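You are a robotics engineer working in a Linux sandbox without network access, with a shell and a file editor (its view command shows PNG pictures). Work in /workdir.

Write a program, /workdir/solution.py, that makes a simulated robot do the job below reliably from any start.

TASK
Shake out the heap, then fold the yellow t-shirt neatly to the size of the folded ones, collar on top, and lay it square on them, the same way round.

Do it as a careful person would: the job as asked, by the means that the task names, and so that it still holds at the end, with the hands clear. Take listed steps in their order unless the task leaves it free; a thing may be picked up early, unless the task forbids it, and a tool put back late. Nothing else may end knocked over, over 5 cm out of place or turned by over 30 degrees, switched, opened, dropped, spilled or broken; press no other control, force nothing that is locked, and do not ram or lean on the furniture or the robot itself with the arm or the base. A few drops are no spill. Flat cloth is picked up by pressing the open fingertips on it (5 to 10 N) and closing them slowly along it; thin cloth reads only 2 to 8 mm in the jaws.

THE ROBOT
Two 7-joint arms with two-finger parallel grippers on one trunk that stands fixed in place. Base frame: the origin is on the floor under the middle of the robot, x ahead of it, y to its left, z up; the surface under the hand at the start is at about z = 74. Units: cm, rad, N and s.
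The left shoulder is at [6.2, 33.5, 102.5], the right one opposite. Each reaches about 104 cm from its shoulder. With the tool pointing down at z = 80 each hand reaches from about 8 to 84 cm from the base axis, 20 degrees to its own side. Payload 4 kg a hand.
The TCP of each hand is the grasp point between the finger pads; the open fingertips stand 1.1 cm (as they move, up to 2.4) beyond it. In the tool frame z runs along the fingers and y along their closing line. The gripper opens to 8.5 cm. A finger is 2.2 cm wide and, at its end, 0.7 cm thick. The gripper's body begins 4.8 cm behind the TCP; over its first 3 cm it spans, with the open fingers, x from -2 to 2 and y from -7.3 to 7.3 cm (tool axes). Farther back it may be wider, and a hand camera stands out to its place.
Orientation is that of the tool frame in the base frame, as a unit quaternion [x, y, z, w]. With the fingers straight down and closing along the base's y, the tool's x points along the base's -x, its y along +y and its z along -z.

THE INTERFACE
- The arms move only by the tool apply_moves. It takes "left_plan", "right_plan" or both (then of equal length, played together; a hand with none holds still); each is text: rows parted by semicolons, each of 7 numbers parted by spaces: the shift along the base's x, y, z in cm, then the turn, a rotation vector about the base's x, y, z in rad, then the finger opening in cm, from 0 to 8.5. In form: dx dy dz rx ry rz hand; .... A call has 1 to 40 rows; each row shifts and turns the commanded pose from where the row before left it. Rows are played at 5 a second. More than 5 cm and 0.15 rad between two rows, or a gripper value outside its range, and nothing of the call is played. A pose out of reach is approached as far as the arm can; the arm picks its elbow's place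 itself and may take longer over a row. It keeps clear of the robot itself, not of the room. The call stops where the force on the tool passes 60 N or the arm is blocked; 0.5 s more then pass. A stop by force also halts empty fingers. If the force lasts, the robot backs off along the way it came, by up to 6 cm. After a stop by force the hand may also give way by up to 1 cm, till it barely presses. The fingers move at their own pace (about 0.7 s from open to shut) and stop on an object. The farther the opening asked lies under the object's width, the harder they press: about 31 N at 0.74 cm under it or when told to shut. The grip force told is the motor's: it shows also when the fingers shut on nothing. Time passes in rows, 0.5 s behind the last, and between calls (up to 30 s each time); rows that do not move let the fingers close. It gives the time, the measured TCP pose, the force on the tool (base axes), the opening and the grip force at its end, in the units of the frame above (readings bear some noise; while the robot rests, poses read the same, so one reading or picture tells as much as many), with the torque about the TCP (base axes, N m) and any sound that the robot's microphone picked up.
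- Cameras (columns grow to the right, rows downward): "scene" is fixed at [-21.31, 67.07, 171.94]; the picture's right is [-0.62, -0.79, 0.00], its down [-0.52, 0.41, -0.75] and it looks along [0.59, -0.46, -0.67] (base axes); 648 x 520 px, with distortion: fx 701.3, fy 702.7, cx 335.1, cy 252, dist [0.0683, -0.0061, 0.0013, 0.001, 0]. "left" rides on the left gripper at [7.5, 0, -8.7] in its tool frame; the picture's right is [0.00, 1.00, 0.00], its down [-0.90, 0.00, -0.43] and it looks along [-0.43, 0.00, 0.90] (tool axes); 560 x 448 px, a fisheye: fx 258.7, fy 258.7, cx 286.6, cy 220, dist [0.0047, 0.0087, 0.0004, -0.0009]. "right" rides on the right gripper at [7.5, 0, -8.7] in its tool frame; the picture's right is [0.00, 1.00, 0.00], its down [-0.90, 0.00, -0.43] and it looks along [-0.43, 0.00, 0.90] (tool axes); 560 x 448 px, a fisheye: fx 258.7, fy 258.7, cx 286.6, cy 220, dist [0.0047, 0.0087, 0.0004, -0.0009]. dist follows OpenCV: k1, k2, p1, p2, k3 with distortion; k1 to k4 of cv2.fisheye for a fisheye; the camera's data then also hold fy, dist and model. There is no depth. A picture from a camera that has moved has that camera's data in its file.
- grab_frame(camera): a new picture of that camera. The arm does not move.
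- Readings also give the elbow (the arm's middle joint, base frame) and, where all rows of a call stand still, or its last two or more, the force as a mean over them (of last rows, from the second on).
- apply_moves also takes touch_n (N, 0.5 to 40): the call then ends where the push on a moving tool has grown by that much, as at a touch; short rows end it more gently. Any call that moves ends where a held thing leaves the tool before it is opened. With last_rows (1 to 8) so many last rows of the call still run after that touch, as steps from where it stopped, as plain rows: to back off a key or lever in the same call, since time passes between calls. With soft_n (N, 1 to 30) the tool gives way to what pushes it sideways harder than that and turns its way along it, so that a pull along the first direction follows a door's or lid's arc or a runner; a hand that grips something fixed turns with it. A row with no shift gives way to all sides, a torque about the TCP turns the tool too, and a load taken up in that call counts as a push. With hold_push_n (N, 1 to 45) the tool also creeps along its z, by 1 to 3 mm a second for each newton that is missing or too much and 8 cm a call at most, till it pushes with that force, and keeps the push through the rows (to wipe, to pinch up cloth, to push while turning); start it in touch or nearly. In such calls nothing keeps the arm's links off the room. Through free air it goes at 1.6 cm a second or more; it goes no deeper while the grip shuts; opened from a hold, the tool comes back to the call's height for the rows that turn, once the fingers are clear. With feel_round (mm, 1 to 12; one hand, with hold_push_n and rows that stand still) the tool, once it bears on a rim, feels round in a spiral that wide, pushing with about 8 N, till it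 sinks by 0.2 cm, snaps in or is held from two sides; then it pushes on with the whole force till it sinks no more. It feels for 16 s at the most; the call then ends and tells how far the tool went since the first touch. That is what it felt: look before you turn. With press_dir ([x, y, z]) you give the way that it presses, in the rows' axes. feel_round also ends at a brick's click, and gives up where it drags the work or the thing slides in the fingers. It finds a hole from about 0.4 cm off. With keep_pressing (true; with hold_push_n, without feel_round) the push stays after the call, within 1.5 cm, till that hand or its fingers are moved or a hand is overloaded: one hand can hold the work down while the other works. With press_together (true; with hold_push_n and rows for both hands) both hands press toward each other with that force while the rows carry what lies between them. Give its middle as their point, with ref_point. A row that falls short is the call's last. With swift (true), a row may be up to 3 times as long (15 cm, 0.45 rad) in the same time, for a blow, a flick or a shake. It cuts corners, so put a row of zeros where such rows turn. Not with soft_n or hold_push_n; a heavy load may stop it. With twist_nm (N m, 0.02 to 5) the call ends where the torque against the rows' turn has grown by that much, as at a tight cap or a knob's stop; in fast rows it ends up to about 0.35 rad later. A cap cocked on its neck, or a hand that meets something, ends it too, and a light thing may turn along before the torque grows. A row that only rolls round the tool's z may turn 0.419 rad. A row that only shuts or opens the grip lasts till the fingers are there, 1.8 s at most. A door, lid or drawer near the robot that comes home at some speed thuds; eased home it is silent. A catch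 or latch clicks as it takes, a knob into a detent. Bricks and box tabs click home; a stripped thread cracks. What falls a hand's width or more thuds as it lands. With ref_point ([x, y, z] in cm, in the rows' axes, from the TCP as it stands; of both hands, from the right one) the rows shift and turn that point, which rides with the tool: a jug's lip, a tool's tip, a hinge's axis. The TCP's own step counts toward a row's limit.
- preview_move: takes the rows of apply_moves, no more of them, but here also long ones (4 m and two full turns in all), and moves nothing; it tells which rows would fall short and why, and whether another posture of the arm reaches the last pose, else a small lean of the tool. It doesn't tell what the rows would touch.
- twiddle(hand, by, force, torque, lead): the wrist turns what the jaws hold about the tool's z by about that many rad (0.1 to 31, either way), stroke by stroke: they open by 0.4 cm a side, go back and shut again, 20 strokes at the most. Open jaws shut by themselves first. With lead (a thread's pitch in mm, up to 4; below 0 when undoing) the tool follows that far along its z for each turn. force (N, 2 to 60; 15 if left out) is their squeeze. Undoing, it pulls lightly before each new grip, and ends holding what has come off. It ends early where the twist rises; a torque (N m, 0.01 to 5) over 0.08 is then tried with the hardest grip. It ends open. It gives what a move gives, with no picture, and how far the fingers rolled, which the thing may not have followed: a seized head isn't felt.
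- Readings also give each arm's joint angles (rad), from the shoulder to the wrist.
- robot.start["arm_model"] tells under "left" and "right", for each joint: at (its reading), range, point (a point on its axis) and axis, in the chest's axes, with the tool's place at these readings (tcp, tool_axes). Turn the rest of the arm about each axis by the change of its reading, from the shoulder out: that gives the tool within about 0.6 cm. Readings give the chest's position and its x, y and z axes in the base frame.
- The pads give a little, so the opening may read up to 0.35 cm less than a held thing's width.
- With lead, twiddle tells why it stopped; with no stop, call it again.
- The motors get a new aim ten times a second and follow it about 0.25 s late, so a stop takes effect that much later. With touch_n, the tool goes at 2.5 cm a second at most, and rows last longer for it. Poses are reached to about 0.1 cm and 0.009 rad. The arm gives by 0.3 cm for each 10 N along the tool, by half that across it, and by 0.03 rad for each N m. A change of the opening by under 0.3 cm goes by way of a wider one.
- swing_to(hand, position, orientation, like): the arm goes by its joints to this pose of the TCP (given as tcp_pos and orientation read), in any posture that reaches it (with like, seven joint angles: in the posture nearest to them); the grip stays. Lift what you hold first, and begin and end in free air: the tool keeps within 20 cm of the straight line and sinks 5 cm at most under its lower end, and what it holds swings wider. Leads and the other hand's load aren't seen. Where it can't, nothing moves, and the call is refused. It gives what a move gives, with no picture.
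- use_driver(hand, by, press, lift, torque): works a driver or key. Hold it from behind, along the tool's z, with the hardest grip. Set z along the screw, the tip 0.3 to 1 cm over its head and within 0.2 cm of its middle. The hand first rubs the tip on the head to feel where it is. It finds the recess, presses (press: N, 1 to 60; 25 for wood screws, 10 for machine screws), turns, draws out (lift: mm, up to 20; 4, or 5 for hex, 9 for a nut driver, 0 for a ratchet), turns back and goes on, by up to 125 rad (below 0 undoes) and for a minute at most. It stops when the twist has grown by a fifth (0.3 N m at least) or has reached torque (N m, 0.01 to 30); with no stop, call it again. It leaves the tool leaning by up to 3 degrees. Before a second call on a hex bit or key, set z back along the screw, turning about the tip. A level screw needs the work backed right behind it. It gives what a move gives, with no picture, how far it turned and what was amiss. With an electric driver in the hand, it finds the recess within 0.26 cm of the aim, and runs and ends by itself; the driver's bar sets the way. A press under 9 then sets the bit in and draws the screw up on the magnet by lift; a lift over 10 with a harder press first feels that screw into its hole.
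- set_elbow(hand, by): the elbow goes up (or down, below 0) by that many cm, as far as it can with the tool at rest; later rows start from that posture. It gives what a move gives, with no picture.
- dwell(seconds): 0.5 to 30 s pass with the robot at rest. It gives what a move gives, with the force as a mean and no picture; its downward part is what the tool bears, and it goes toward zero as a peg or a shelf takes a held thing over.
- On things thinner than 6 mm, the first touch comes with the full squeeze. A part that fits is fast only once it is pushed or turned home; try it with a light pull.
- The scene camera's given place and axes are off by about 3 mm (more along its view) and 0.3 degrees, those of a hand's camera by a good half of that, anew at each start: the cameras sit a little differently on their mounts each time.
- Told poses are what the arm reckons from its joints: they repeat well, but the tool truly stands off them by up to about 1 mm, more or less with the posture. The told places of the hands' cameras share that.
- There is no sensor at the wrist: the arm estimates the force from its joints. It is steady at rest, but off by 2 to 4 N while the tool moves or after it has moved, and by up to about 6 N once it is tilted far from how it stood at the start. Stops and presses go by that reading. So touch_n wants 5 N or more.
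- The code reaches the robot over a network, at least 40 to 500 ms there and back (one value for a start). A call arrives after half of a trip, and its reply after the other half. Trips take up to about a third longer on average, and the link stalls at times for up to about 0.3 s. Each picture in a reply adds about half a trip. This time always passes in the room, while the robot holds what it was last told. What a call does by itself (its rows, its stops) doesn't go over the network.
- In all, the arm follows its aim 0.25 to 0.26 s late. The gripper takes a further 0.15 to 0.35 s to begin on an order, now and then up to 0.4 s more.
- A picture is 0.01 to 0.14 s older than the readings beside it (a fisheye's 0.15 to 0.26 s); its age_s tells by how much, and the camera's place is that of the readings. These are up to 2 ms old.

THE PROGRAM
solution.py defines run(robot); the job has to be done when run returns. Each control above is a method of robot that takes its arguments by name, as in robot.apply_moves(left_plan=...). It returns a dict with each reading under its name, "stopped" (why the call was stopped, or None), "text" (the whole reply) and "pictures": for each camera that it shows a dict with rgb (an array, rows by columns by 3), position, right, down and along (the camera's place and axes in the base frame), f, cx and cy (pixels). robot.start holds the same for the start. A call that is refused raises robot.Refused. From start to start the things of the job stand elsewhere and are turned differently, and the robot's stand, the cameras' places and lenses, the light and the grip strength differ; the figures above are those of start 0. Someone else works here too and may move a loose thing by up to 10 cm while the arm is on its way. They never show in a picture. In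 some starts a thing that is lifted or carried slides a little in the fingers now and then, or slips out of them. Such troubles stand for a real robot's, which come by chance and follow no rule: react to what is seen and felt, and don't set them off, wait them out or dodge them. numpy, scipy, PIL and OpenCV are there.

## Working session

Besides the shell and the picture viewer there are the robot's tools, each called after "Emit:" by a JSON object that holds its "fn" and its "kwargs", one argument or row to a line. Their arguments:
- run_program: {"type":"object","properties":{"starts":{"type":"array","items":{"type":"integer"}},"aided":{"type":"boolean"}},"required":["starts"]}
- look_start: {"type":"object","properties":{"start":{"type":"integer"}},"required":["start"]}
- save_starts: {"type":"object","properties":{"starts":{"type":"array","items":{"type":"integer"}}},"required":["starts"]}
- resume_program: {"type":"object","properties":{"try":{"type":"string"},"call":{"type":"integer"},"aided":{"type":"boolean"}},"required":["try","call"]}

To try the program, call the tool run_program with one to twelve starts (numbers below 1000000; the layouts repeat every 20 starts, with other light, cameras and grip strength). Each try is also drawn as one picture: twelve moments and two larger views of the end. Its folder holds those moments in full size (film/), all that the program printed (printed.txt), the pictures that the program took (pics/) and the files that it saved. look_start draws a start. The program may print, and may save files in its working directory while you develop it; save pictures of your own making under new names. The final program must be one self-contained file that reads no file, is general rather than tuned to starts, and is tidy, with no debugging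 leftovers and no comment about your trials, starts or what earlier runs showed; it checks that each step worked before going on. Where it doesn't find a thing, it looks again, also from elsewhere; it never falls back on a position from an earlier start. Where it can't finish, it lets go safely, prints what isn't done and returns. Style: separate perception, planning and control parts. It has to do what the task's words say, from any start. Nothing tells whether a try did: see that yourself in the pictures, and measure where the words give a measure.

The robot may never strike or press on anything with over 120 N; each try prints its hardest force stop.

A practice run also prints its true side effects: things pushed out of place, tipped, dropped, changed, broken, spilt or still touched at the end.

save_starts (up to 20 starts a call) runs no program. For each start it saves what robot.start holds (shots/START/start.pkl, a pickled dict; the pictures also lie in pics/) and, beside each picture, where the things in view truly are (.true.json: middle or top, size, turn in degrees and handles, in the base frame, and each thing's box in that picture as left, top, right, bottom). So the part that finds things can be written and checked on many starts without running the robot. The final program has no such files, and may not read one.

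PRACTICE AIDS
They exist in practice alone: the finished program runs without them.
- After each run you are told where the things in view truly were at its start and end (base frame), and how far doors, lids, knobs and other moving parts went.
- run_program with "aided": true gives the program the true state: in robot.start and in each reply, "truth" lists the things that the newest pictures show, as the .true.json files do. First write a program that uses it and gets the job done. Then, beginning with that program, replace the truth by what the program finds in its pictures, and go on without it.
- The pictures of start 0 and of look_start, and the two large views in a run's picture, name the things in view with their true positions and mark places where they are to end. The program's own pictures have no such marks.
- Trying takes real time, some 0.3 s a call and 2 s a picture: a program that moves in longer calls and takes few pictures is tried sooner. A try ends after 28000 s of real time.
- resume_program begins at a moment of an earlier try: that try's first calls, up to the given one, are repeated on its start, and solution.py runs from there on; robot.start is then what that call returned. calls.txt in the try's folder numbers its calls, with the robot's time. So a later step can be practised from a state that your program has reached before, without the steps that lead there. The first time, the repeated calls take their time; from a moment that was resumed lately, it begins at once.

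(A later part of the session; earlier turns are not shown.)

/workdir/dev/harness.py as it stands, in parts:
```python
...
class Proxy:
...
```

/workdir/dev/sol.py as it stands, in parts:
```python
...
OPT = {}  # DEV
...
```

```bash
cd /workdir; sed -n 420,760p dev/sol.py
```

```text
        c, s = heading(self.yaw)
        return tilt @ np.array([[-c, -s, 0], [-s, c, 0], [0, 0, -1]])

    def tcp(self):
        return self.tip - TIP * self.axes()[:, 2]

    def shifted(self, xy=(0, 0), z=0.0):
        return replace(self, tip=self.tip + [*xy, z])

    def towards(self, other, share):
        return Pose(self.tip + share * (other.tip - self.tip), self.yaw + share * (other.yaw - self.yaw),
                    self.lean + share * (other.lean - self.lean))


def middle_yaw(hand, xy):
    """The yaw at which the wrist can roll equally far both ways."""
    return bearing(np.asarray(xy)[:2] - SHOULDER[hand][:2]) - 180


def rest_pose(hand):
    return Pose([42, 5 + 44 * SIDE[hand], 112], -180)


def arm_shape(hand, pose):
    """Balls (x, y, z, radius) along an arm with its elbow up, and how far it is beyond its limits."""
    axes, shoulder = pose.axes(), SHOULDER[hand]
    wrist = pose.tip - HAND_LENGTH * axes[:, 2]
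    span = distance(wrist, shoulder)
    along = (wrist - shoulder) / span
    inner = min((UPPER_ARM ** 2 - FOREARM ** 2 + span ** 2) / (2 * span), UPPER_ARM)
    elbow = shoulder + inner * along + math.sqrt(UPPER_ARM ** 2 - inner ** 2) * unit([0, 0, 1] - along[2] * along)
    bend = math.degrees(math.acos(np.clip(unit(wrist - elbow) @ axes[:, 2], -1, 1)))
    links = np.c_[np.r_[np.linspace(shoulder, elbow, 7)[:-1], np.linspace(elbow, wrist, 6)], np.full(12, 7.0)]
    balls = np.c_[pose.tip + HAND_BALLS[:, :3] @ axes.T, HAND_BALLS[:, 3]]
    roll = abs(pose.yaw - middle_yaw(hand, wrist))
    excess = [span - 68, 30 - span, (bend - 102) / 3, (roll - 140) / 5, TABLE + 2 - (balls[1:, 2] - balls[1:, 3]).min()]
    return np.vstack([balls, links]), np.maximum(excess, 0)


def strain(poses, apart=True):
    """Terms that are zero while the poses are well within reach and, if asked, the arms well apart."""
    balls, terms = map(list, zip(*(arm_shape(hand, pose) for hand, pose in poses.items())))
    if apart and len(balls) == 2:
        a, b = balls
        gaps = distance(a[:, None, :3], b[:, :3]) - a[:, None, 3] - b[:, 3]
        terms.append([0.7 * np.linalg.norm(np.maximum(5 - gaps, 0))])
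    return np.concatenate(terms)


def eased(poses, level=False):
    """The poses with the hands leant as little as reach and clearance ask for, and the strain left.

    With level, a hand only leans about its closing line, so that both fingertips touch down together.
    """
    ways = {hand: heading(pose.yaw)[None] if level else np.eye(2) for hand, pose in poses.items()}

    def leant(amounts):
        return {hand: replace(pose, lean=pose.lean + amount @ ways[hand])
                for (hand, pose), amount in zip(poses.items(), np.split(amounts, len(poses)))}

    def solve(guess, apart):
        return least_squares(lambda amounts: np.r_[strain(leant(amounts), apart), amounts / 18], guess,
                             x_scale=10.0, ftol=1e-3, max_nfev=25)

    if not strain(poses).any():
        return poses, 0.0
    within_reach = solve(np.zeros(sum(map(len, ways.values()))), False)
    fit = solve(within_reach.x, True)
    return leant(fit.x), float(np.linalg.norm(fit.fun))


def ease_path(path):
    return [eased(poses)[0] for poses in path]


class Pair:
    """Both hands holding one edge of the cloth; the wrists turn along with the line between them."""

    def __init__(self, poses):
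        left, right = (poses[hand].tip[:2] for hand in HANDS)
        self.poses, self.middle, self.span = poses, (left + right) / 2, distance(left, right)
        self.direction = nearest_angle(bearing(left - right), 90)

    def at(self, middle, z, direction):
        reach = self.span / 2 * heading(direction)
        return {hand: Pose([*np.add(middle, SIDE[hand] * reach), z], pose.yaw + direction - self.direction)
                for hand, pose in self.poses.items()}

    def hoist(self, over, z, direction):
        """A path that lifts the cloth clear of the table and turns it."""
        return [self.at(self.middle + way * (over - self.middle), TABLE + rise * (z - TABLE),
                        self.direction + turn * (direction - self.direction))
                for way, rise, turn in ((0.15, 0.36, 0), (0.4, 0.77, 0.1), (0.6, 0.98, 0.4), (0.8, 1, 0.7), (1, 1, 1))]


def arc_path(start, ends, rise, count=8):
    """Half circles from the poses to the end points, flattened to a share of their height."""
    path = []
    for angle in np.linspace(0, math.pi, count + 1)[1:]:
        poses = {}
        for hand, pose in start.items():
            way = ends[hand] - pose.tip
            height = rise * np.linalg.norm(way[:2]) / 2 * math.sin(angle)
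            poses[hand] = Pose(pose.tip + way * (1 - math.cos(angle)) / 2 + [0, 0, height], pose.yaw)
        path.append(poses)
    return path


# ---------------------------------------------------------- planning: grasps

@dataclass
class Grasp:
    """A pinch: the point between the open fingers, their closing line, and how the hand slides as they shut."""
    point: np.ndarray
    closing: np.ndarray
    opening: float
    slide: float


@dataclass
class Hold:
    """A grasp for one hand or for each, the poses for them, and how awkward those are."""
    grasps: dict
    poses: dict
    cost: float


MAX_COST = 4.0


def edge_grasp(point, outward, bite=2.2, opening=3.0, slide=-0.9):
    """One finger stands just outside an edge, the other bite cm inside it."""
    return Grasp(point + (opening / 2 - bite) * outward, outward, opening, slide)


def corner_grasp(corner, turn=0, inset=1.6):
    return Grasp(corner.point - inset * corner.outward, heading(bearing(corner.outward) + turn), 4.0, -1.0)


def plan_hold(grasps, direction=None):
    """The least strained way to take the grasps, with room to turn the line between them to a direction."""
    turn = 0.0
    if direction is not None:
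        turn = direction - nearest_angle(bearing(grasps['left'].point - grasps['right'].point), 90)
    holds = []
    for flips in itertools.product((0, 180), repeat=len(grasps)):
        poses = {}
        for (hand, grasp), flip in zip(grasps.items(), flips):
            yaw = nearest_angle(bearing(grasp.closing) - 90 + flip, middle_yaw(hand, grasp.point) - turn / 2)
            poses[hand] = Pose([*grasp.point, TABLE], yaw)
        poses, cost = eased(poses, level=True)
        for hand, pose in poses.items():
            roll = pose.yaw - middle_yaw(hand, pose.tip)
            cost += (max(abs(roll), abs(roll + turn)) / 130) ** 4
        holds.append(Hold(grasps, poses, cost))
    return min(holds, key=lambda hold: hold.cost)


def two_corner_hold(first, second):
    holds = []
    for left, right in ((first, second), (second, first)):
        if unit(left.point - right.point)[1] > -0.25:
            for turns in itertools.product((0, 90), repeat=2):
                hold = plan_hold({'left': corner_grasp(left, turns[0]), 'right': corner_grasp(right, turns[1])}, 95)
                holds.append(replace(hold, cost=hold.cost + 0.3 * np.count_nonzero(turns)))
    return min(holds, key=lambda hold: hold.cost)


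def widest_hold(corners, drawn_out):
    """Two sharp corners far apart, or None. Of a shirt just drawn out, the corner that hung lowest is wanted."""
    def merit(pair):
        a, b = pair
        span, sharpness = distance(a.point, b.point), -60 * (a.bluntness + b.bluntness)
        return sharpness + (0.3 * span + 0.8 * max(a.point[0], b.point[0]) if drawn_out else span)

    pairs = [(a, b) for a, b in itertools.combinations(corners, 2) if distance(a.point, b.point) > 24]
    holds = (two_corner_hold(*pair) for pair in sorted(pairs, key=merit, reverse=True)[:4])
    return next((hold for hold in holds if hold.cost < MAX_COST), None)


def sleeve_hold(sight, shirt):
    edge = shirt.local(sight.outline)
    return two_corner_hold(*(corner_at(sight, sight.outline[np.argmax(edge @ [s, -0.5])]) for s in (1, -1)))


def edge_point(sight, frame, near, outward):
    """The outermost point of the outline on the line through a point, all in a frame's coordinates."""
    edge = frame.local(sight.outline) - near
    aside = abs(edge @ [outward[1], -outward[0]])
    return near + np.multiply(outward, (edge @ outward)[aside < aside.min() + 0.8].max())


def hem_hold(sight, hem):
    edge = hem.local(sight.outline)
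    grasps = {}
    for hand, s in SIDE.items():
        u, v = edge[np.argmax(edge @ [s, 1] - 3 * np.maximum(distance(edge, [s * BODY_HALF, 0]) - 4, 0))]
        grasps[hand] = edge_grasp(hem.world([u - s * 1.3, v]), hem.v)
    return plan_hold(grasps, 0)


def side_hold(sight, shirt):
    """The shoulder and the lower side seam that are farthest from the robot."""
    slope = unit([0.5, -0.87])
    shoulder = edge_point(sight, shirt, [10.5, 4], slope)
    seam = edge_point(sight, shirt, [BODY_HALF, 34], [1, 0])
    return plan_hold({'left': edge_grasp(shirt.world(shoulder), shirt.world(slope) - shirt.origin),
                      'right': edge_grasp(shirt.world(seam), shirt.u)})


def plan_side_fold(sight, shirt, side, width):
    """The hold and the end points that turn a sleeve and a side of the body in."""
    cloth = shirt.local(sight.points) * [side, 1]
    upper = cloth[cloth[:, 1] < 24]
    sleeve = upper[upper[:, 0] > upper[:, 0].max() - 3, 1].mean()
    hem = np.percentile(cloth[cloth[:, 0] > 10, 1], 99.5) - 2
    grasps, ends = {}, {}
    for hand, v, line, z in (('left', sleeve, width / 2 - 0.35, 1.3), ('right', hem, width / 2 - 0.95, 1.0)):
        point = edge_point(sight, shirt, [0, v], [side, 0])
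        grasps[hand] = edge_grasp(shirt.world(point), side * shirt.u)
        ends[hand] = np.r_[shirt.world([side * (2 * line + 2.3) - point[0], v]), TABLE + z]
    return plan_hold(grasps), ends


def plan_half_fold(sight, strip, length):
    """The hold and the end points that carry the hem up to the shoulders."""
    grasps, ends = {}, {}
    for hand, s in SIDE.items():
        u, v = edge_point(sight, strip, [s * 6.1, 0], [0, 1])
        grasps[hand] = edge_grasp(strip.world([u, v]), strip.v, 2.5, 3.5)
        ends[hand] = np.r_[strip.world([u, 2 * length - v + 3.5]), TABLE + 1.6]
    return plan_hold(grasps), ends


def stacking_turn(bundle, pile):
    """The turn about the vertical after which the bundle, once turned over, lies the same way round as the pile."""
    return nearest_angle(pile.frame.angle - bundle.angle - 180, 90)


def left_skew(turn):
    """By how much the left hand takes the bundle askew, so that its wrist can make a wide turn."""
    return np.clip(turn - 92, 0, 25)


def bundle_hold(sight, bundle, turn):
    """Both ends of the fold, with the hands leant apart."""
    grasps, poses = {}, {}
    for hand, skew, lean in (('left', left_skew(turn), 14), ('right', 0, -20)):
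        point = bundle.world(edge_point(sight, bundle, [SIDE[hand] * 6.6, 0], [0, 1]))
        grasps[hand] = edge_grasp(point, heading(bundle.angle - skew), 3.2, 4.6, -1.2)
        yaw = nearest_angle(bundle.angle - skew - 90, -190, 180)
        poses[hand] = Pose([*grasps[hand].point, TABLE], yaw, lean * heading(yaw))
    return Hold(grasps, poses, 0.0)


def stacking_paths(pair, bundle, pile):
    """The way of the hanging bundle to beyond the pile, and the way that draws it over the pile, face up."""
    hang, half, turn = bundle.size[1] - 1.0, pile.size[1] / 2, stacking_turn(bundle.frame, pile)
    middle, final = bundle.frame.world([0, bundle.size[1] / 2]), pair.direction + turn
    deeper_bite = 0.055 * left_skew(turn)

    def over_pile(v, z):
        poses = pair.at(pile.frame.world([0, v]), pile.z + z, final)
        return dict(poses, left=poses['left'].shifted(-deeper_bite * pile.frame.v))

    carry = [pair.at((pair.middle + middle) / 2, TABLE + 10, pair.direction),
             pair.at(middle, TABLE + hang + 4, pair.direction),
             pair.at((middle + pile.frame.world([0, -16])) / 2, pile.z + hang + 5, pair.direction + turn / 2),
             over_pile(-16, hang + 4)]
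    lay = [over_pile(*place) for place in ((-15, hang - 2), (-5, hang - 7), (2.5, 7.5), (half - 4.1, 4.3))]
    return carry, lay


def patting_path(pile):
    """Pats of the wide open right hand all over the shirt on the pile, from below its collar to its fold."""
    yaw = nearest_angle(pile.frame.angle, middle_yaw('right', pile.frame.origin), 180)
    path = []
    for v, u in itertools.product((-4.5, -1.5, 1.5, 4.5, 7.5), (-2.2, 2.2)):
        pose = Pose([*pile.frame.world([u, v]), pile.z + finger_reach(WIDE_OPEN) - TIP], yaw)
        pose = eased({'right': pose}, level=True)[0]['right']
        path += [{'right': pose.shifted(z=z)} for z in (5.5, 1.3, 1.3, 5.5)]
    return path


# ------------------------------------------------------------------- control

class Setback(Exception):
    """A step didn't work; the hands have to let go and look again."""


class Arms:
    UPRIGHT = [0.0, 0.4, 0.0, 1.4, 0.0, 1.4, 0.0]

    def __init__(self, robot):
        self.robot, self.reading, self.camera_offsets = robot, robot.start, []
        self.grip = {hand: float(np.clip(self.reading[hand + '_opening'], 0, WIDE_OPEN)) for hand in HANDS}

    def pose(self, hand):
        axes = Rotation.from_quat(self.reading[hand + '_orientation']).as_matrix()
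        tip = self.reading[hand + '_tcp_pos'] + TIP * axes[:, 2]
        lean = unit(axes[:2, 2]) * math.degrees(math.acos(np.clip(-axes[2, 2], -1, 1)))
        yaw = -bearing(Pose(tip, 0, lean).axes().T @ axes[:, 0])
        roll = -SIDE[hand] * math.degrees(self.reading[hand + '_joint angles'][6])
        return Pose(tip, nearest_angle(yaw, middle_yaw(hand, tip) + roll), lean)

    def poses(self, hands=HANDS):
        return {hand: self.pose(hand) for hand in hands}

    def holds(self, hand):
        return self.grip[hand] == 0 and self.reading[hand + '_opening'] > 0.06

    def thinnest_hold(self):
        return min(self.reading[hand + '_opening'] for hand in HANDS)

    def check_hold(self, hands=HANDS):
        if not all(map(self.holds, hands)):
            raise Setback('the cloth is not in the fingers')

    def play(self, rows, **options):
        plans = {hand + '_plan': '; '.join(' '.join(f'{value:.4f}' for value in row) for row in plan)
                 for hand, plan in rows.items()}
        try:
            self.reading = self.robot.apply_moves(**plans, **options)
        except self.robot.Refused as refusal:
            raise Setback(f'a move was refused: {refusal}') from refusal
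        self.grip.update({hand: plan[-1][6] for hand, plan in rows.items()})
        return self.reading['stopped']

    def follow(self, path, step=4.8, grip=None, **options):
        """Move through a list of {hand: pose} in rows of a given length; tells by how much the end is missed."""
        if step > 5:
            options['swift'] = True
        turn = 17 if step > 5 else 8
        chain = [self.poses(path[0])]
        for goal in path:
            start = chain[-1]
            count = max(max(distance(goal[h].tcp(), start[h].tcp()) / step,
                            math.hypot(goal[h].yaw - start[h].yaw, *(goal[h].lean - start[h].lean)) / turn) for h in goal)
            count = max(1, math.ceil(count))
            chain += [{h: start[h].towards(goal[h], (i + 1) / count) for h in goal} for i in range(count)]
        rows = {hand: [[*(b[hand].tcp() - a[hand].tcp()),
```

```bash
cd /workdir; sed -n 760,1090p dev/sol.py; cat dev/harness.py
```

```text
        rows = {hand: [[*(b[hand].tcp() - a[hand].tcp()),
                        *Rotation.from_matrix(b[hand].axes() @ a[hand].axes().T).as_rotvec(),
                        self.grip[hand] if grip is None else grip] for a, b in zip(chain, chain[1:])]
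                for hand in path[0]}
        for first in range(0, len(chain) - 1, 40):
            if self.play({hand: plan[first:first + 40] for hand, plan in rows.items()}, **options):
                break
        return max(distance(self.pose(hand).tip, goal.tip) for hand, goal in path[-1].items())

    def move(self, path, tolerance=1.5, **options):
        miss = self.follow(path, **options)
        if miss > tolerance:
            raise Setback(f'the arms stopped {miss:.0f} cm short')

    def carry(self, path, tolerance=4.0, **options):
        """Move with the cloth in the fingers."""
        self.move(ease_path(path), tolerance, **options)
        self.check_hold(path[0])

    def pinch(self, hold, push=7, feel_down=False):
        """Press the open fingertips on the cloth and shut them along it."""
        opening = max(grasp.opening for grasp in hold.grasps.values())

        def above(height):
            return {hand: pose.shifted(z=height + finger_reach(opening) - TIP
                                       + 1.1 * math.sin(math.radians(np.linalg.norm(pose.lean))))
                    for hand, pose in hold.poses.items()}

        self.move([above(13)], step=11, grip=opening)
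        if feel_down:
            self.follow([above(0.15)], step=1.0, touch_n=7)
        else:
            self.move([above(1.5), above(0.15)], step=3.9)
        self.play({hand: [[0] * 6 + [opening]] * 4 for hand in hold.grasps}, hold_push_n=push)
        widths, rows = np.linspace(opening, 0, 4), {}
        for hand, grasp in hold.grasps.items():
            sink = np.clip((push - self.reading[hand + '_force'][2]) * 0.03, -0.2, 0.2)
            rows[hand] = [[*(grasp.slide / 3 * grasp.closing), finger_reach(b) - finger_reach(a) - sink * (a == opening),
                           0, 0, 0, b] for a, b in zip(widths, widths[1:])] + [[0] * 7]
        self.play(rows)
        for _ in range(2):
            self.tighten([hand for hand in hold.grasps if self.reading[hand + '_finger_force'] < 18])
        self.check_hold(hold.grasps)

    def tighten(self, hands):
        """Fingers that came to rest on soft cloth without squeezing it bite again."""
        if hands:
            self.play({hand: [[0] * 6 + [max(self.reading[hand + '_opening'] + 0.1, 0.45)], [0] * 7, [0] * 7]
                       for hand in hands})

    def let_go(self, hands=HANDS, away=(0, 0), opening=3.0):
        self.play({hand: [[0, 0, 0.2, 0, 0, 0, opening]] + [[0, 0, 0, 0, 0, 0, opening]] * 2 for hand in hands})
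        poses = self.poses(hands)
        self.follow([{hand: pose.shifted(away, 0.8) for hand, pose in poses.items()},
                     {hand: pose.shifted(away, np.clip(100 - pose.tip[2], 0.8, 11)) for hand, pose in poses.items()}])

    def shake(self, hands, stroke, times):
        down, up = [0, 0, -stroke, 0, 0, 0, 0], [0, 0, stroke, 0, 0, 0, 0]
        self.play({hand: [down, up, [0] * 7] * times for hand in hands}, swift=True)
        self.check_hold(hands)

    def unwind(self, hand):
        """Bring an arm whose joints have wound round back into its plain posture."""
        joints = self.reading[hand + '_joint angles']
        if joints[1] < 0 or max(abs(joints[0]), abs(joints[2]), abs(joints[4])) > 1.9:
            pose = rest_pose(hand)
            try:
                self.reading = self.robot.swing_to(hand=hand, position=pose.tcp().tolist(), like=self.UPRIGHT,
                                                   orientation=Rotation.from_matrix(pose.axes()).as_quat().tolist())
            except self.robot.Refused:
                return

    def pictures(self, centre, height):
        """Hold both hands over a place and take a picture with each."""
        poses = eased({hand: Pose([centre[0] + 2, centre[1] + 14 * SIDE[hand], TABLE + height], -180) for hand in HANDS})[0]
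        for _ in range(2):
            for hand in HANDS:
                self.unwind(hand)
            halfway = eased({hand: self.pose(hand).towards(poses[hand], 0.5) for hand in HANDS})[0]
            if self.follow([halfway, poses], step=11, grip=WIDE_OPEN) < 3:
                break
        pictures = [self.robot.grab_frame(camera=hand)['pictures'][hand] for hand in HANDS]
        self.camera_offsets.append(mat_offset(pictures))
        return aligned(pictures, self.camera_offsets)


# ----------------------------------------------------------------------- job

class Job:
    WORK_X = 47.0                        # the flat shirt lies along this line, its hem towards the pile
    SHIRT_LOOKOUTS = ((46, 16), (46, -18), (50, 38), (60, 10))
    PILE_LOOKOUTS = ((44, -22), (50, -28), (40, -14), (48, 0), (48, 28))
    SPREAD_STEPS = 24

    def __init__(self, robot):
        self.arms, self.pile = Arms(robot), None

    @property
    def border(self):
        """The least y to which cloth and fingers may go on the table without touching the pile."""
        return float(np.clip(self.pile.outline[:, 1].max() + 3.5, -5, 8))

    def near_pile(self, point):
        return cv2.pointPolygonTest(self.pile.outline.astype('f4'), tuple(map(float, point)), True) > -3.5

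    def locate_pile(self):
        last_seen = [self.pile.frame.origin + [0, 4]] if self.pile else []
        for centre in (*last_seen, *self.PILE_LOOKOUTS):
            pile = find_pile(self.arms.pictures(centre, 36))
            note('pile', pile and (pile.frame, pile.size, pile.z))  # DEV
            if pile:
                self.pile = pile
                return
        raise Setback('the pile is not in sight')

    def look(self, centre, height, z):
        """A sight of the shirt; it also shows whether the pile still stands where it did."""
        pictures = self.arms.pictures(centre, height)
        pink = Sight(pictures[1:], self.pile.z - 1, 'pink')
        if 0.75 < pink.area / self.pile.size.prod() < 1.1:
            self.pile.outline = pink.outline
        return Sight(pictures, z)

    def locate_shirt(self):
        for centre in self.SHIRT_LOOKOUTS:
            sight = self.look(centre, 44, TABLE + 0.4)
            if sight.area > 60 and distance(sight.points.mean(0), centre) > 18:
                sight = self.look(np.clip(sight.points.mean(0), (42, -24), (58, 36)), 44, TABLE + 0.4)
            if sight.area > 60:
                return sight
        raise Setback('the shirt is not in sight')

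    def hang_by_one(self, corner):
        """Lift the shirt by one corner, shake it and draw it out along the table."""
        on_pile = self.near_pile(corner.point)
        hand, other = HANDS if corner.point[1] > 8 else HANDS[::-1]
        self.arms.follow([{other: rest_pose(other)}], step=11)
        self.arms.pinch(plan_hold({hand: corner_grasp(corner, inset=4.0 if on_pile else 1.6)}), feel_down=on_pile)
        yaw = self.arms.pose(hand).yaw
        self.arms.carry([{hand: Pose([*corner.point, 104], yaw)}, {hand: Pose([44, 15, 128], yaw)}])
        self.arms.shake([hand], 13, 3)
        near, far = np.array([46, self.border + 3]), np.array([44, self.border + 43])
        start, end = (near, far + [0, 5]) if hand == 'left' else (far - [0, 3], near)
        self.arms.carry([{hand: Pose([*xy, z], yaw)} for xy, z in ((start, 122), ((start + end) / 2, 96), (end, 76))])
        self.arms.let_go([hand], opening=4)

    def hang_by_two(self, hold):
        """Lift the shirt by two corners, stretch and shake it, and draw it out towards the robot."""
        self.arms.pinch(hold)
        pair, y = Pair(self.arms.poses()), self.border + 22.5
        pair.span = min(pair.span - 1, 42)
        self.arms.carry(pair.hoist([48, y], 119, 95))
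        stretch = (47 - pair.span) / 2 * heading(95)
        self.arms.follow([{hand: pose.shifted(SIDE[hand] * stretch) for hand, pose in self.arms.poses().items()}],
                         step=1.0, touch_n=5)
        pair.span = Pair(self.arms.poses()).span - 2.5
        note('span', pair.span + 2.5)  # DEV
        self.arms.carry([pair.at([48, y], 119, 95)])
        self.arms.shake(HANDS, 12, 3)
        self.arms.carry([pair.at([x, y], z, 92) for x, z in ((68, 115), (67, 104), (42, 82), (29.5, 76))])
        self.arms.let_go(opening=4)

    def lay_by_hem(self, hold):
        """Lift the shirt by the corners of its hem and lay it out, with the same face up as before."""
        self.arms.pinch(hold)
        pair, hem_y = Pair(self.arms.poses()), max(-1, self.border + 1)
        self.arms.carry(pair.hoist([self.WORK_X, hem_y + 34], 118, 0))
        self.arms.shake(HANDS, 6, 1)
        self.arms.carry([pair.at([self.WORK_X, hem_y + y], z, 0)
                         for y, z in ((39, 114), (26, 100), (13, 86), (5, 78.5), (0, 75))], tolerance=2)
        self.arms.let_go(away=(0, -1.5))

    def turn_over(self, hold):
        """Lift the flat shirt by its far side and lay it on its face."""
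        self.arms.pinch(hold)
        pair = Pair(self.arms.poses())
        y, direction = pair.middle[1], 180 - pair.direction
        self.arms.carry(pair.hoist([52, y], 115, direction))
        self.arms.shake(HANDS, 6, 1)
        self.arms.carry([pair.at([x, y], z, direction) for x, z in ((69, 112), (68, 103), (46, 82), (35, 75.5))])
        self.arms.let_go(away=(-1.5, 0))

    def recover(self):
        """Lay down what the hands still hold, clear of the pile, and let go."""
        holding = [hand for hand in HANDS if self.arms.holds(hand)]
        free = [hand for hand in HANDS if hand not in holding]
        if free:
            self.arms.let_go(free, opening=5)
        if not holding:
            return
        poses = self.arms.poses(holding)
        middle = np.mean([pose.tip for pose in poses.values()], 0)
        if middle[2] > TABLE + 3:
            for hand in free:
                self.arms.follow([{hand: rest_pose(hand)}])
            shift, top = [self.WORK_X, self.border + 22] - middle[:2], min(middle[2] + 15, 122)
            self.arms.follow(ease_path([{hand: replace(pose, lean=(0, 0)).shifted(xy, z - pose.tip[2])
                                         for hand, pose in poses.items()}
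                                        for xy, z in (((0, 0), top), (shift, top), (shift + [-6, 0], TABLE + 4))]))
        self.arms.let_go(holding, opening=5)

    def spread_once(self, sight, flat, history):
        """Do what brings the shirt nearer to lying flat on its face; tells which step that was."""
        corners = find_corners(sight)
        clear = [corner for corner in corners if not self.near_pile(corner.point)]
        hem, fit = find_hem(sight)
        note('hem', hem, round(fit, 2))  # DEV
        options = []
        if flat.overlap > 0.82 and flat.face_up and angle_between(flat.frame.angle, -90) < 20:
            options.append((self.turn_over, lambda: side_hold(sight, flat.frame)))
        hem_shows = fit > (0.78 if flat.overlap > 0.8 else 0.9) and sight.area > 620
        if hem_shows and angle_between(hem.angle, -45) < 80 and history[-2:] != [self.lay_by_hem] * 2:
            options.append((self.lay_by_hem, lambda: hem_hold(sight, hem)))
        if flat.overlap > 0.77:
            options.append((self.hang_by_two, lambda: sleeve_hold(sight, flat.frame)))
        patience = 2 if sight.area < 660 else 3
        twisted = history[-patience:] == [self.hang_by_two] * patience
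        if twisted:
            clear.sort(key=lambda corner: -corner.point[0])
        else:
            options.append((self.hang_by_two, lambda: widest_hold(clear, history[-1:] == [self.hang_by_two])))
        if history[-2:] != [None] * 2:
            for step, plan in options:
                hold = plan()
                if hold and hold.cost < MAX_COST and not any(self.near_pile(g.point) for g in hold.grasps.values()):
                    note('step', step.__name__, round(hold.cost, 1))  # DEV
                    step(hold)
                    return step
        choices = clear or corners
        if not choices:
            raise Setback('no corner of the shirt is in reach')
        note('step', 'hang_by_one')  # DEV
        self.hang_by_one(choices[history[-3:].count(None) % len(choices)])
        return self.hang_by_one

    def spread(self):
        """Shake the shirt out until it lies flat on its face, the hem towards the pile."""
        history = []
        for _ in range(OPT.get('steps', self.SPREAD_STEPS)):
            sight = self.locate_shirt()
            flat = find_flat_shirt(sight)
            note('see', round(sight.area), flat)  # DEV
            if flat.flaw < 5 and not flat.face_up and angle_between(flat.frame.angle, -90) < 10:
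                return sight, flat.frame
            try:
                history.append(self.spread_once(sight, flat, history))
            except Setback as setback:
                note('setback', setback)  # DEV
                history.append(None)
                self.recover()
        raise Setback('the shirt would not lie flat')

    def fold_over(self, hold, ends, rise, away):
        self.arms.pinch(hold)
        self.arms.carry(arc_path(self.arms.poses(), ends, rise), tolerance=1.5)
        self.arms.let_go(away=1.5 * away)

    def check_parcel(self, frame, length, tolerance):
        """Look at the folded shirt; it has to be as wide as the pile, of a given length and free of loose ends."""
        sight = self.look(frame.world([0, length / 2]), 36, TABLE + 0.9)
        parcel = find_parcel(sight, frame.angle)
        note('parcel', parcel)  # DEV
        if (abs(parcel.size - [self.pile.size[0], length]) > tolerance).any() or parcel.jut > 1.6:
            raise Setback('a fold came out untidy')
        return sight, parcel

    def fold(self, sight, shirt):
        width, length = self.pile.size
        for side in (1, -1):
            self.fold_over(*plan_side_fold(sight, shirt, side, width), 0.8, -side * shirt.u)
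        sight, strip = self.check_parcel(shirt, 38, (2.2, 3.0))
        self.fold_over(*plan_half_fold(sight, strip.frame, length - 0.9), 0.7, -strip.frame.v)
        return self.check_parcel(strip.frame, length - 0.4, (2.0, 2.0))

    def take_bundle(self, sight, bundle, tries=3):
        """Pinch the bundle's fold, again if the fingers have caught only its upper layers."""
        self.arms.pinch(bundle_hold(sight, bundle.frame, stacking_turn(bundle.frame, self.pile)), push=9)
        if tries == 1 or self.arms.thinnest_hold() > 0.45:
            return bundle
        note('setback', 'thin')  # DEV
        self.arms.let_go(opening=4.6)
        return self.take_bundle(*self.check_parcel(bundle.frame, bundle.size[1], (2.0, 2.0)), tries - 1)

    def stack(self, sight, bundle):
        """Lift the bundle by its fold and turn it over on to the pile."""
        bundle = self.take_bundle(sight, bundle)
        carry, lay = stacking_paths(Pair(self.arms.poses()), bundle, self.pile)
        self.arms.carry(carry, tolerance=3)
        self.arms.carry(lay, tolerance=1.5, step=3)
        self.arms.let_go(away=1.5 * self.pile.frame.v, opening=3.5)
        self.check_stack()

    def pat_flat(self):
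        path = patting_path(self.pile)
        self.arms.move([{'left': rest_pose('left'), 'right': path[0]['right'].shifted(z=7)}], tolerance=3, step=11)
        self.arms.follow(path, step=2.5)
        self.arms.follow([{'right': self.arms.pose('right').shifted(z=10)}])
        self.check_stack()

    def check_stack(self):
        error = stacking_error(self.arms.pictures(self.pile.frame.origin + [0, 4], 36), self.pile)
        note('error', error)  # DEV
        if error > 2.5:
            raise Setback('the shirt does not lie square on the pile')

    def attempt(self):
        if not self.pile:
            self.locate_pile()
        sight, bundle = self.fold(*self.spread())
        self.locate_pile()
        self.stack(sight, bundle)
        self.pat_flat()


def run(robot):
    job = Job(robot)
    for _ in range(OPT.get('attempts', 5)):
        try:
            job.attempt()
            print('The shirt lies folded on the pile.')
            return
        except Setback as setback:
            problem = setback
            note('SETBACK', setback)  # DEV
            job.recover()
    print(f'The shirt is not folded on the pile: {problem}.')
import sys, os, time, inspect, pickle
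import numpy as np, cv2
sys.path.insert(0,'/workdir/dev')
import sol
LOG=open('log.txt','a'); T0=time.time()
def log(*a): print(f'[{time.time()-T0:5.0f}]',*a,file=LOG,flush=True)
sol.note=lambda *a: log('>>>',*a)
np.set_printoptions(precision=1,suppress=True)
import re
START=int(re.search(r'start(\d+)',os.getcwd())[1]) if 'start' in os.getcwd() else -1
def claim():
    for i in range(99):
        try: os.mkdir(f'/workdir/dev/claim/{i}'); return i
        except FileExistsError: pass
OPT_ALL=False
class Proxy:
    def __init__(s,r): s.r=r; s.start=r.start; s.Refused=r.Refused; s.n=0; s.truth=r.start.get('truth')
    def __getattr__(s,name):
        def call(**kw):
            l=getattr(s.r,name)(**kw); s.n+=1
            if name=='preview_move': log('PREVIEW',l if OPT_ALL else l['text']); s.n-=0; return l
            if name=='grab_frame':
                if 'truth' in l: s.truth=l['truth']
                for t in l.get('truth',[]):
                    if 'yellow' in t['name'] and kw['camera']=='left': log('   truth',*[t[k] for k in ('centre','top_z','corners','own_corners','neck')])
                return l
            who='/'.join(f.function for f in inspect.stack()[1:6] if f.function not in('play','follow','move','run','<module>','call','carry','_run_code','spread','spread_once','attempt'))[:34]
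            hs=[h for h in sol.HANDS if h+'_plan' in kw] or sol.HANDS
            a=sol.Arms.__new__(sol.Arms); a.reading=l
            d=[]
            if 'left_tcp_pos' in l:
              for h in hs:
                p=a.pose(h); d.append(f"{h[0]}:{p.tip} y{p.yaw:.0f} ln{p.lean.round().astype(int)} F{np.array(l[h+'_force']).round().astype(int)} o{l[h+'_opening']} g{l[h+'_finger_force']:.0f} e{np.array(l[h+'_elbow']).round().astype(int)} q{l[h+'_joint angles'][0]:.1f},{l[h+'_joint angles'][1]:.1f},{l[h+'_joint angles'][2]:.1f},{l[h+'_joint angles'][6]:.1f}")
            log(f"#{s.n} t={l.get('t',0):.1f} {who}",*d,('STOP '+l['stopped']) if l['stopped'] else '')
            extra=[x for x in l['text'].split('\n') if not x.startswith(('t:','left_','right_','chest','left joints','right joints','stops so far'))]
            if any(extra) and not l['stopped']: log('   TEXT',extra)
            return l
        return call
N=[0]
_init=sol.Sight.__init__
def init(s,pictures,z,*a,**k):
    _init(s,pictures,z,*a,**k)
    if len(pictures)<2 or (a and a[0]=='pink' and z!=78): return
    pickle.dump((pictures,z),open(f'sight{N[0]:02d}.pkl','wb'))
    c,r=sol.to_pixel(s.points.mean(0) if s.area else [46,16]).astype(int)
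    vs=[v.copy() for v in s.views]
    cv2.drawContours(vs[1],sol.contours(s.mask),-1,(255,0,255),1)
    cv2.imwrite(f'top{N[0]:02d}.png',np.hstack([np.pad(v,((200,200),(200,200),(0,0)))[r+70:r+330,c+70:c+330] for v in vs])[...,::-1]); log('sight',N[0]); N[0]+=1
sol.Sight.__init__=init
import glob
def before_stack(robot,run):
    """job, sight and bundle as they were just before the stack step of an earlier try"""
    fs=sorted(glob.glob(f'/workdir/runs/{run}/sight*.pkl'))
    job=sol.Job(Proxy(robot))
    Pp=pickle.load(open(fs[-2],'rb'))[0]; job.pile=sol.find_pile(Pp)
    P,z=pickle.load(open(fs[-3],'rb')); sight=sol.Sight(P,z)
    return job,sight,sol.find_parcel(sight,-90)
def snap(job,name,cams=('left','right','scene')):
    for c in cams:
        p=job.arms.robot.grab_frame(camera=c)['pictures'][c]
        cv2.imwrite(f'snap_{name}_{c}.png',p['rgb'][...,::-1])
```

```bash
cd /workdir; cat dev/xfer.py; echo ------; cat dev/ends.py; echo -----; cat dev/steps.sh; python3 dev/xfer.py 030 2>&1 | tail -20; cat /tmp/t3.py | head -40
```

```text
import sys,glob,pickle,re,numpy as np
sys.path.insert(0,'/workdir/dev'); from sol import *
import ends
np.set_printoptions(precision=1,suppress=True)
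def hands(line):
    o={}
    for m in re.finditer(r'([lr]):\[([^\]]*)\] y(-?\d+) ln\[([^\]]*)\] F\[([^\]]*)\] o([\d.]+)',line):
        o[m[1]]=dict(p=np.array(m[2].split(),float),yaw=float(m[3]),ln=np.array(m[4].split(),float),o=float(m[6]))
    return o
for d in [d for r in sys.argv[1:] for d in sorted(glob.glob(f'/workdir/runs/{r}*'))]:
    L=open(d+'/log.txt').read().split('\n'); ie=[i for i,l in enumerate(L) if '>>> error' in l]
    if not ie: continue
    L=L[:ie[-1]]; fs=sorted(glob.glob(d+"/sight*.pkl"))
    par=[l for l in L if '>>> parcel' in l][-1]; n=[float(x) for x in re.findall(r'-?\d+\.\d*',par.replace('float64',''))]; B=Frame(np.array(n[:2]),n[2]); size=n[3:5]
    pl=[l for l in L if '>>> pile' in l][-1]; n=[float(x) for x in re.findall(r'-?\d+\.\d*',pl.replace('float64',''))]; P=Frame(np.array(n[:2]),n[2])
    g={}
    for l in L:
        if re.search(r'pinch/(take_bundle|stack)',l): g.update(hands(l))
    e=hands([l for l in L if re.search(r't=[\d.]+ stack ',l)][-1])
    s=Sight(pickle.load(open(fs[-1],'rb'))[0],79.3); box,sz=find_box(s.outline,P.angle)
    ed=P.local(s.outline); fe=[ed[abs(ed[:,0]-u)<1.5,1].max() for u in (-5.5,5.5)]; ce=[ed[abs(ed[:,0]-u)<1.5,1].min() for u in (-5,5)]
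    print(d[-8:].split('t')[-1],'turn',round(nearest_angle(P.angle-B.angle-180,90)),'L',size[1].__round__(1),'grip',*[B.local(g[h]['p'][:2])-[0,size[1]] for h in 'lr'],'o',*[f"{g[h]['o']:.2f}>{e[h]['o']:.2f}" for h in 'lr'],'end',*[P.local(e[h]['p'][:2]) for h in 'lr'],'ln',*[round(e[h]['ln']@P.v) for h in 'lr'],'edge',np.array(fe),'col',np.array(ce),'ang',round(box.angle-P.angle))
------
import sys,glob,pickle,json,cv2,numpy as np,re
sys.path.insert(0,'/workdir/dev'); import sol
def truth(st):
    return [t for t in json.load(open(sorted(glob.glob(f'/workdir/shots/{st%20}/pics/*scene*.true.json'))[0]))['things'] if 'pink' in t['name']][0]
def end(d,n=256,which=(0,1)):
    st=int(re.search(r'start(\d+)',d)[1]); T=truth(st); P,z=pickle.load(open(sorted(glob.glob(d+'/sight*.pkl'))[-1],'rb'))
    if z<78.1: return []
    F=sol.Frame(np.array(T['centre'][:2]),T['yaw']+270); k=n/29; uv=(np.mgrid[:n,:n][::-1].transpose(1,2,0)-n/2)/k; out=[]
    s=sol.Sight(P,79.2); lo,hi=sol.extent(F,s.outline); box,size=sol.find_box(s.outline,F.angle)
    print(d.split('/')[-1],'c',T['yaw']+90,'lo',lo.round(1),'hi',hi.round(1),'ext',(hi-lo).round(1),'box',size.round(1),F.local(box.origin).round(1),round(box.angle-F.angle),'top',round(sol.top_height(s),1))
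    for i in which:
        v=sol.from_above(P[i],79.2,F.world(uv))[...,::-1].copy()
        for m,c in((0,(255,0,0)),(2.5,(0,0,255))): cv2.rectangle(v,(int(n/2-(9+m)*k),int(n/2-(9.95+m)*k)),(int(n/2+(9+m)*k),int(n/2+(9.95+m)*k)),c,1)
        cv2.putText(v,d.split('/')[-1].replace('start',''),(3,12),0,.4,(0,0,0),1); out.append(v)
    return out
if __name__=='__main__':
    ds=[d for r in sys.argv[1:] for d in sorted(glob.glob(f'/workdir/runs/{r}*'),key=lambda d:int(d.split('start')[-1]))]
    ims=[v for d in ds for v in end(d,which=(0,1) if not sys.argv[0].endswith('1.py') else (1,))]
    while len(ims)>6 and len(ims)%6: ims.append(ims[0]*0)
    cv2.imwrite('/tmp/a.png',np.vstack([np.hstack(ims[i:i+6]) for i in range(0,len(ims),6)]))
-----
#!/bin/bash
for d in $(ls -d /workdir/runs/$1* | sort -V); do echo -n "${d##*start}: "; grep -E ">>> (step|span|setback|SETBACK|error|parcel|see)" $d/log.txt | sed -e 's/.*>>> //' -e 's/np.float64//g' -e 's/see \([0-9]*\) .*overlap=(\(....\).*flaw=(\([0-9]*\).*face_up=\(.\).*/[\1 \2 \3\4]/' -e 's/step hang_by_one/ONE/;s/step hang_by_two.*/TWO/;s/step lay_by_hem.*/HEM/;s/step turn_over.*/FLIP/;s/span \([0-9]*\).*/\1/' -e 's/parcel.*size=array(\(.*\)), jut=(\(...\).*/\1j\2/' -e 's/\(error ....\).*/\1/' | tr '\n' ' '; echo; done
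300 turn 73 L 19.5 grip [ 6.7 -2.4] [-6.5 -2. ] o 0.91>0.72 0.65>0.61 end [-6.4  5.9] [6.8 5.4] ln -3 5 edge [9.7 9. ] col [ -9.9 -10.2] ang 3
301 turn 64 L 19.2 grip [ 6.7 -1.9] [-6.4 -2.1] o 0.52>0.43 0.52>0.49 end [-6.4  5.6] [6.6 5.6] ln -1 4 edge [9.  9.4] col [-11.6 -11.4] ang -3
303 turn 112 L 19.3 grip [ 7.4 -2.1] [-6.4 -2.2] o 0.68>0.64 0.64>0.56 end [-6.9  5.4] [6.9 5.5] ln 16 -4 edge [10.8  9.8] col [ -9.1 -10.5] ang 5
309 turn 74 L 19.2 grip [ 6.7 -1.8] [-6.4 -2.4] o 0.55>0.48 0.55>0.53 end [-6.7  5.5] [6.4 6.1] ln 1 -1 edge [9.5 9.9] col [-11.  -10.4] ang -2
310 turn 127 L 19.8 grip [ 7.5 -1.9] [-6.2 -2. ] o 0.77>0.60 0.67>0.60 end [-6.7  5.7] [6.8 5.7] ln 34 -4 edge [12.  10.2] col [-7.6 -9.7] ang 8
313 turn 74 L 19.4 grip [ 6.8 -2.1] [-6.5 -2.5] o 0.68>0.59 0.59>0.52 end [-6.6  5.6] [6.7 6. ] ln -2 7 edge [10.5 10.9] col [-9.9 -8.9] ang -3
314 turn 111 L 20.0 grip [ 7.3 -2.2] [-6.2 -1.9] o 0.68>0.60 0.68>0.56 end [-6.9  5.9] [6.7 5.6] ln 18 -4 edge [10.   9.2] col [-10.  -10.6] ang 5
315 turn 59 L 19.1 grip [ 6.6 -2.1] [-6.2 -2.6] o 0.68>0.60 0.52>0.48 end [-6.4  5.4] [6.6 5.8] ln -3 10 edge [9. 9.] col [-11.5 -10.9] ang 0
316 turn 74 L 19.8 grip [ 6.8 -2.1] [-6.3 -2.6] o 0.67>0.58 0.67>0.64 end [-6.5  5.6] [6.8 6. ] ln 1 -1 edge [ 9.7 10.8] col [-8.9 -8.1] ang -4
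317 turn 117 L 19.6 grip [ 7.5 -1.9] [-6.4 -2.2] o 0.57>0.44 0.52>0.39 end [-6.9  5.7] [6.9 5.9] ln 12 -3 edge [10.6  9.4] col [ -9.1 -11.1] ang 8
318 turn 113 L 19.7 grip [ 7.4 -2.3] [-6.4 -2.2] o 0.70>0.63 0.67>0.59 end [-6.6  5.7] [6.9 5.8] ln 5 -1 edge [11.6 10. ] col [-8.2 -9.4] ang 8
319 turn 108 L 20.0 grip [ 7.2 -1.9] [-6.5 -2.1] o 0.58>0.50 0.58>0.43 end [-6.8  5.7] [6.8 5.8] ln 9 -3 edge [10.2  9.3] col [-10.4 -10.5] ang 5
import sys,glob,pickle,json; sys.path.insert(0,'/workdir/dev')
from sol import *
from multiprocessing import Pool
np.set_printoptions(precision=1,suppress=True)
def load(f):
    d=json.load(open(f[:-4]+'.json')); d={k:(np.array(v) if isinstance(v,list) else v) for k,v in d.items()}; d['rgb']=cv2.imread(f)[...,::-1].copy(); return d
def pairs(d):
    fs=sorted(glob.glob(d+'/pics/*.png')); fs=[f for f in fs if not f.split('/')[-1].startswith('000')]
    return [(a,b) for a,b in zip(fs,fs[1:]) if 'left' in a and 'right' in b]
def one(d):
    out=[]
    for a,b in pairs(d):
        P=[load(a),load(b)]; A=aligned(P); out.append('%.1f,%.1f'%tuple(2*(P[0]['position']-A[0]['position'])[:2]))
    return d[-3:]+' '+' '.join(out[:16])
if __name__=='__main__':
    for r in Pool(8).map(one,sorted(glob.glob('/workdir/runs/030_start*'))): print(r)
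```

```bash
cd /workdir; cat > solution.py <<'EOF'
import sys; sys.path.insert(0,'/workdir/dev')
from harness import *
def run(robot):
    sol.OPT.update(steps=18,attempts=2); sol.run(Proxy(robot))
EOF
cp dev/sol.py dev/sol_038.py
```

```text
(no output)
```

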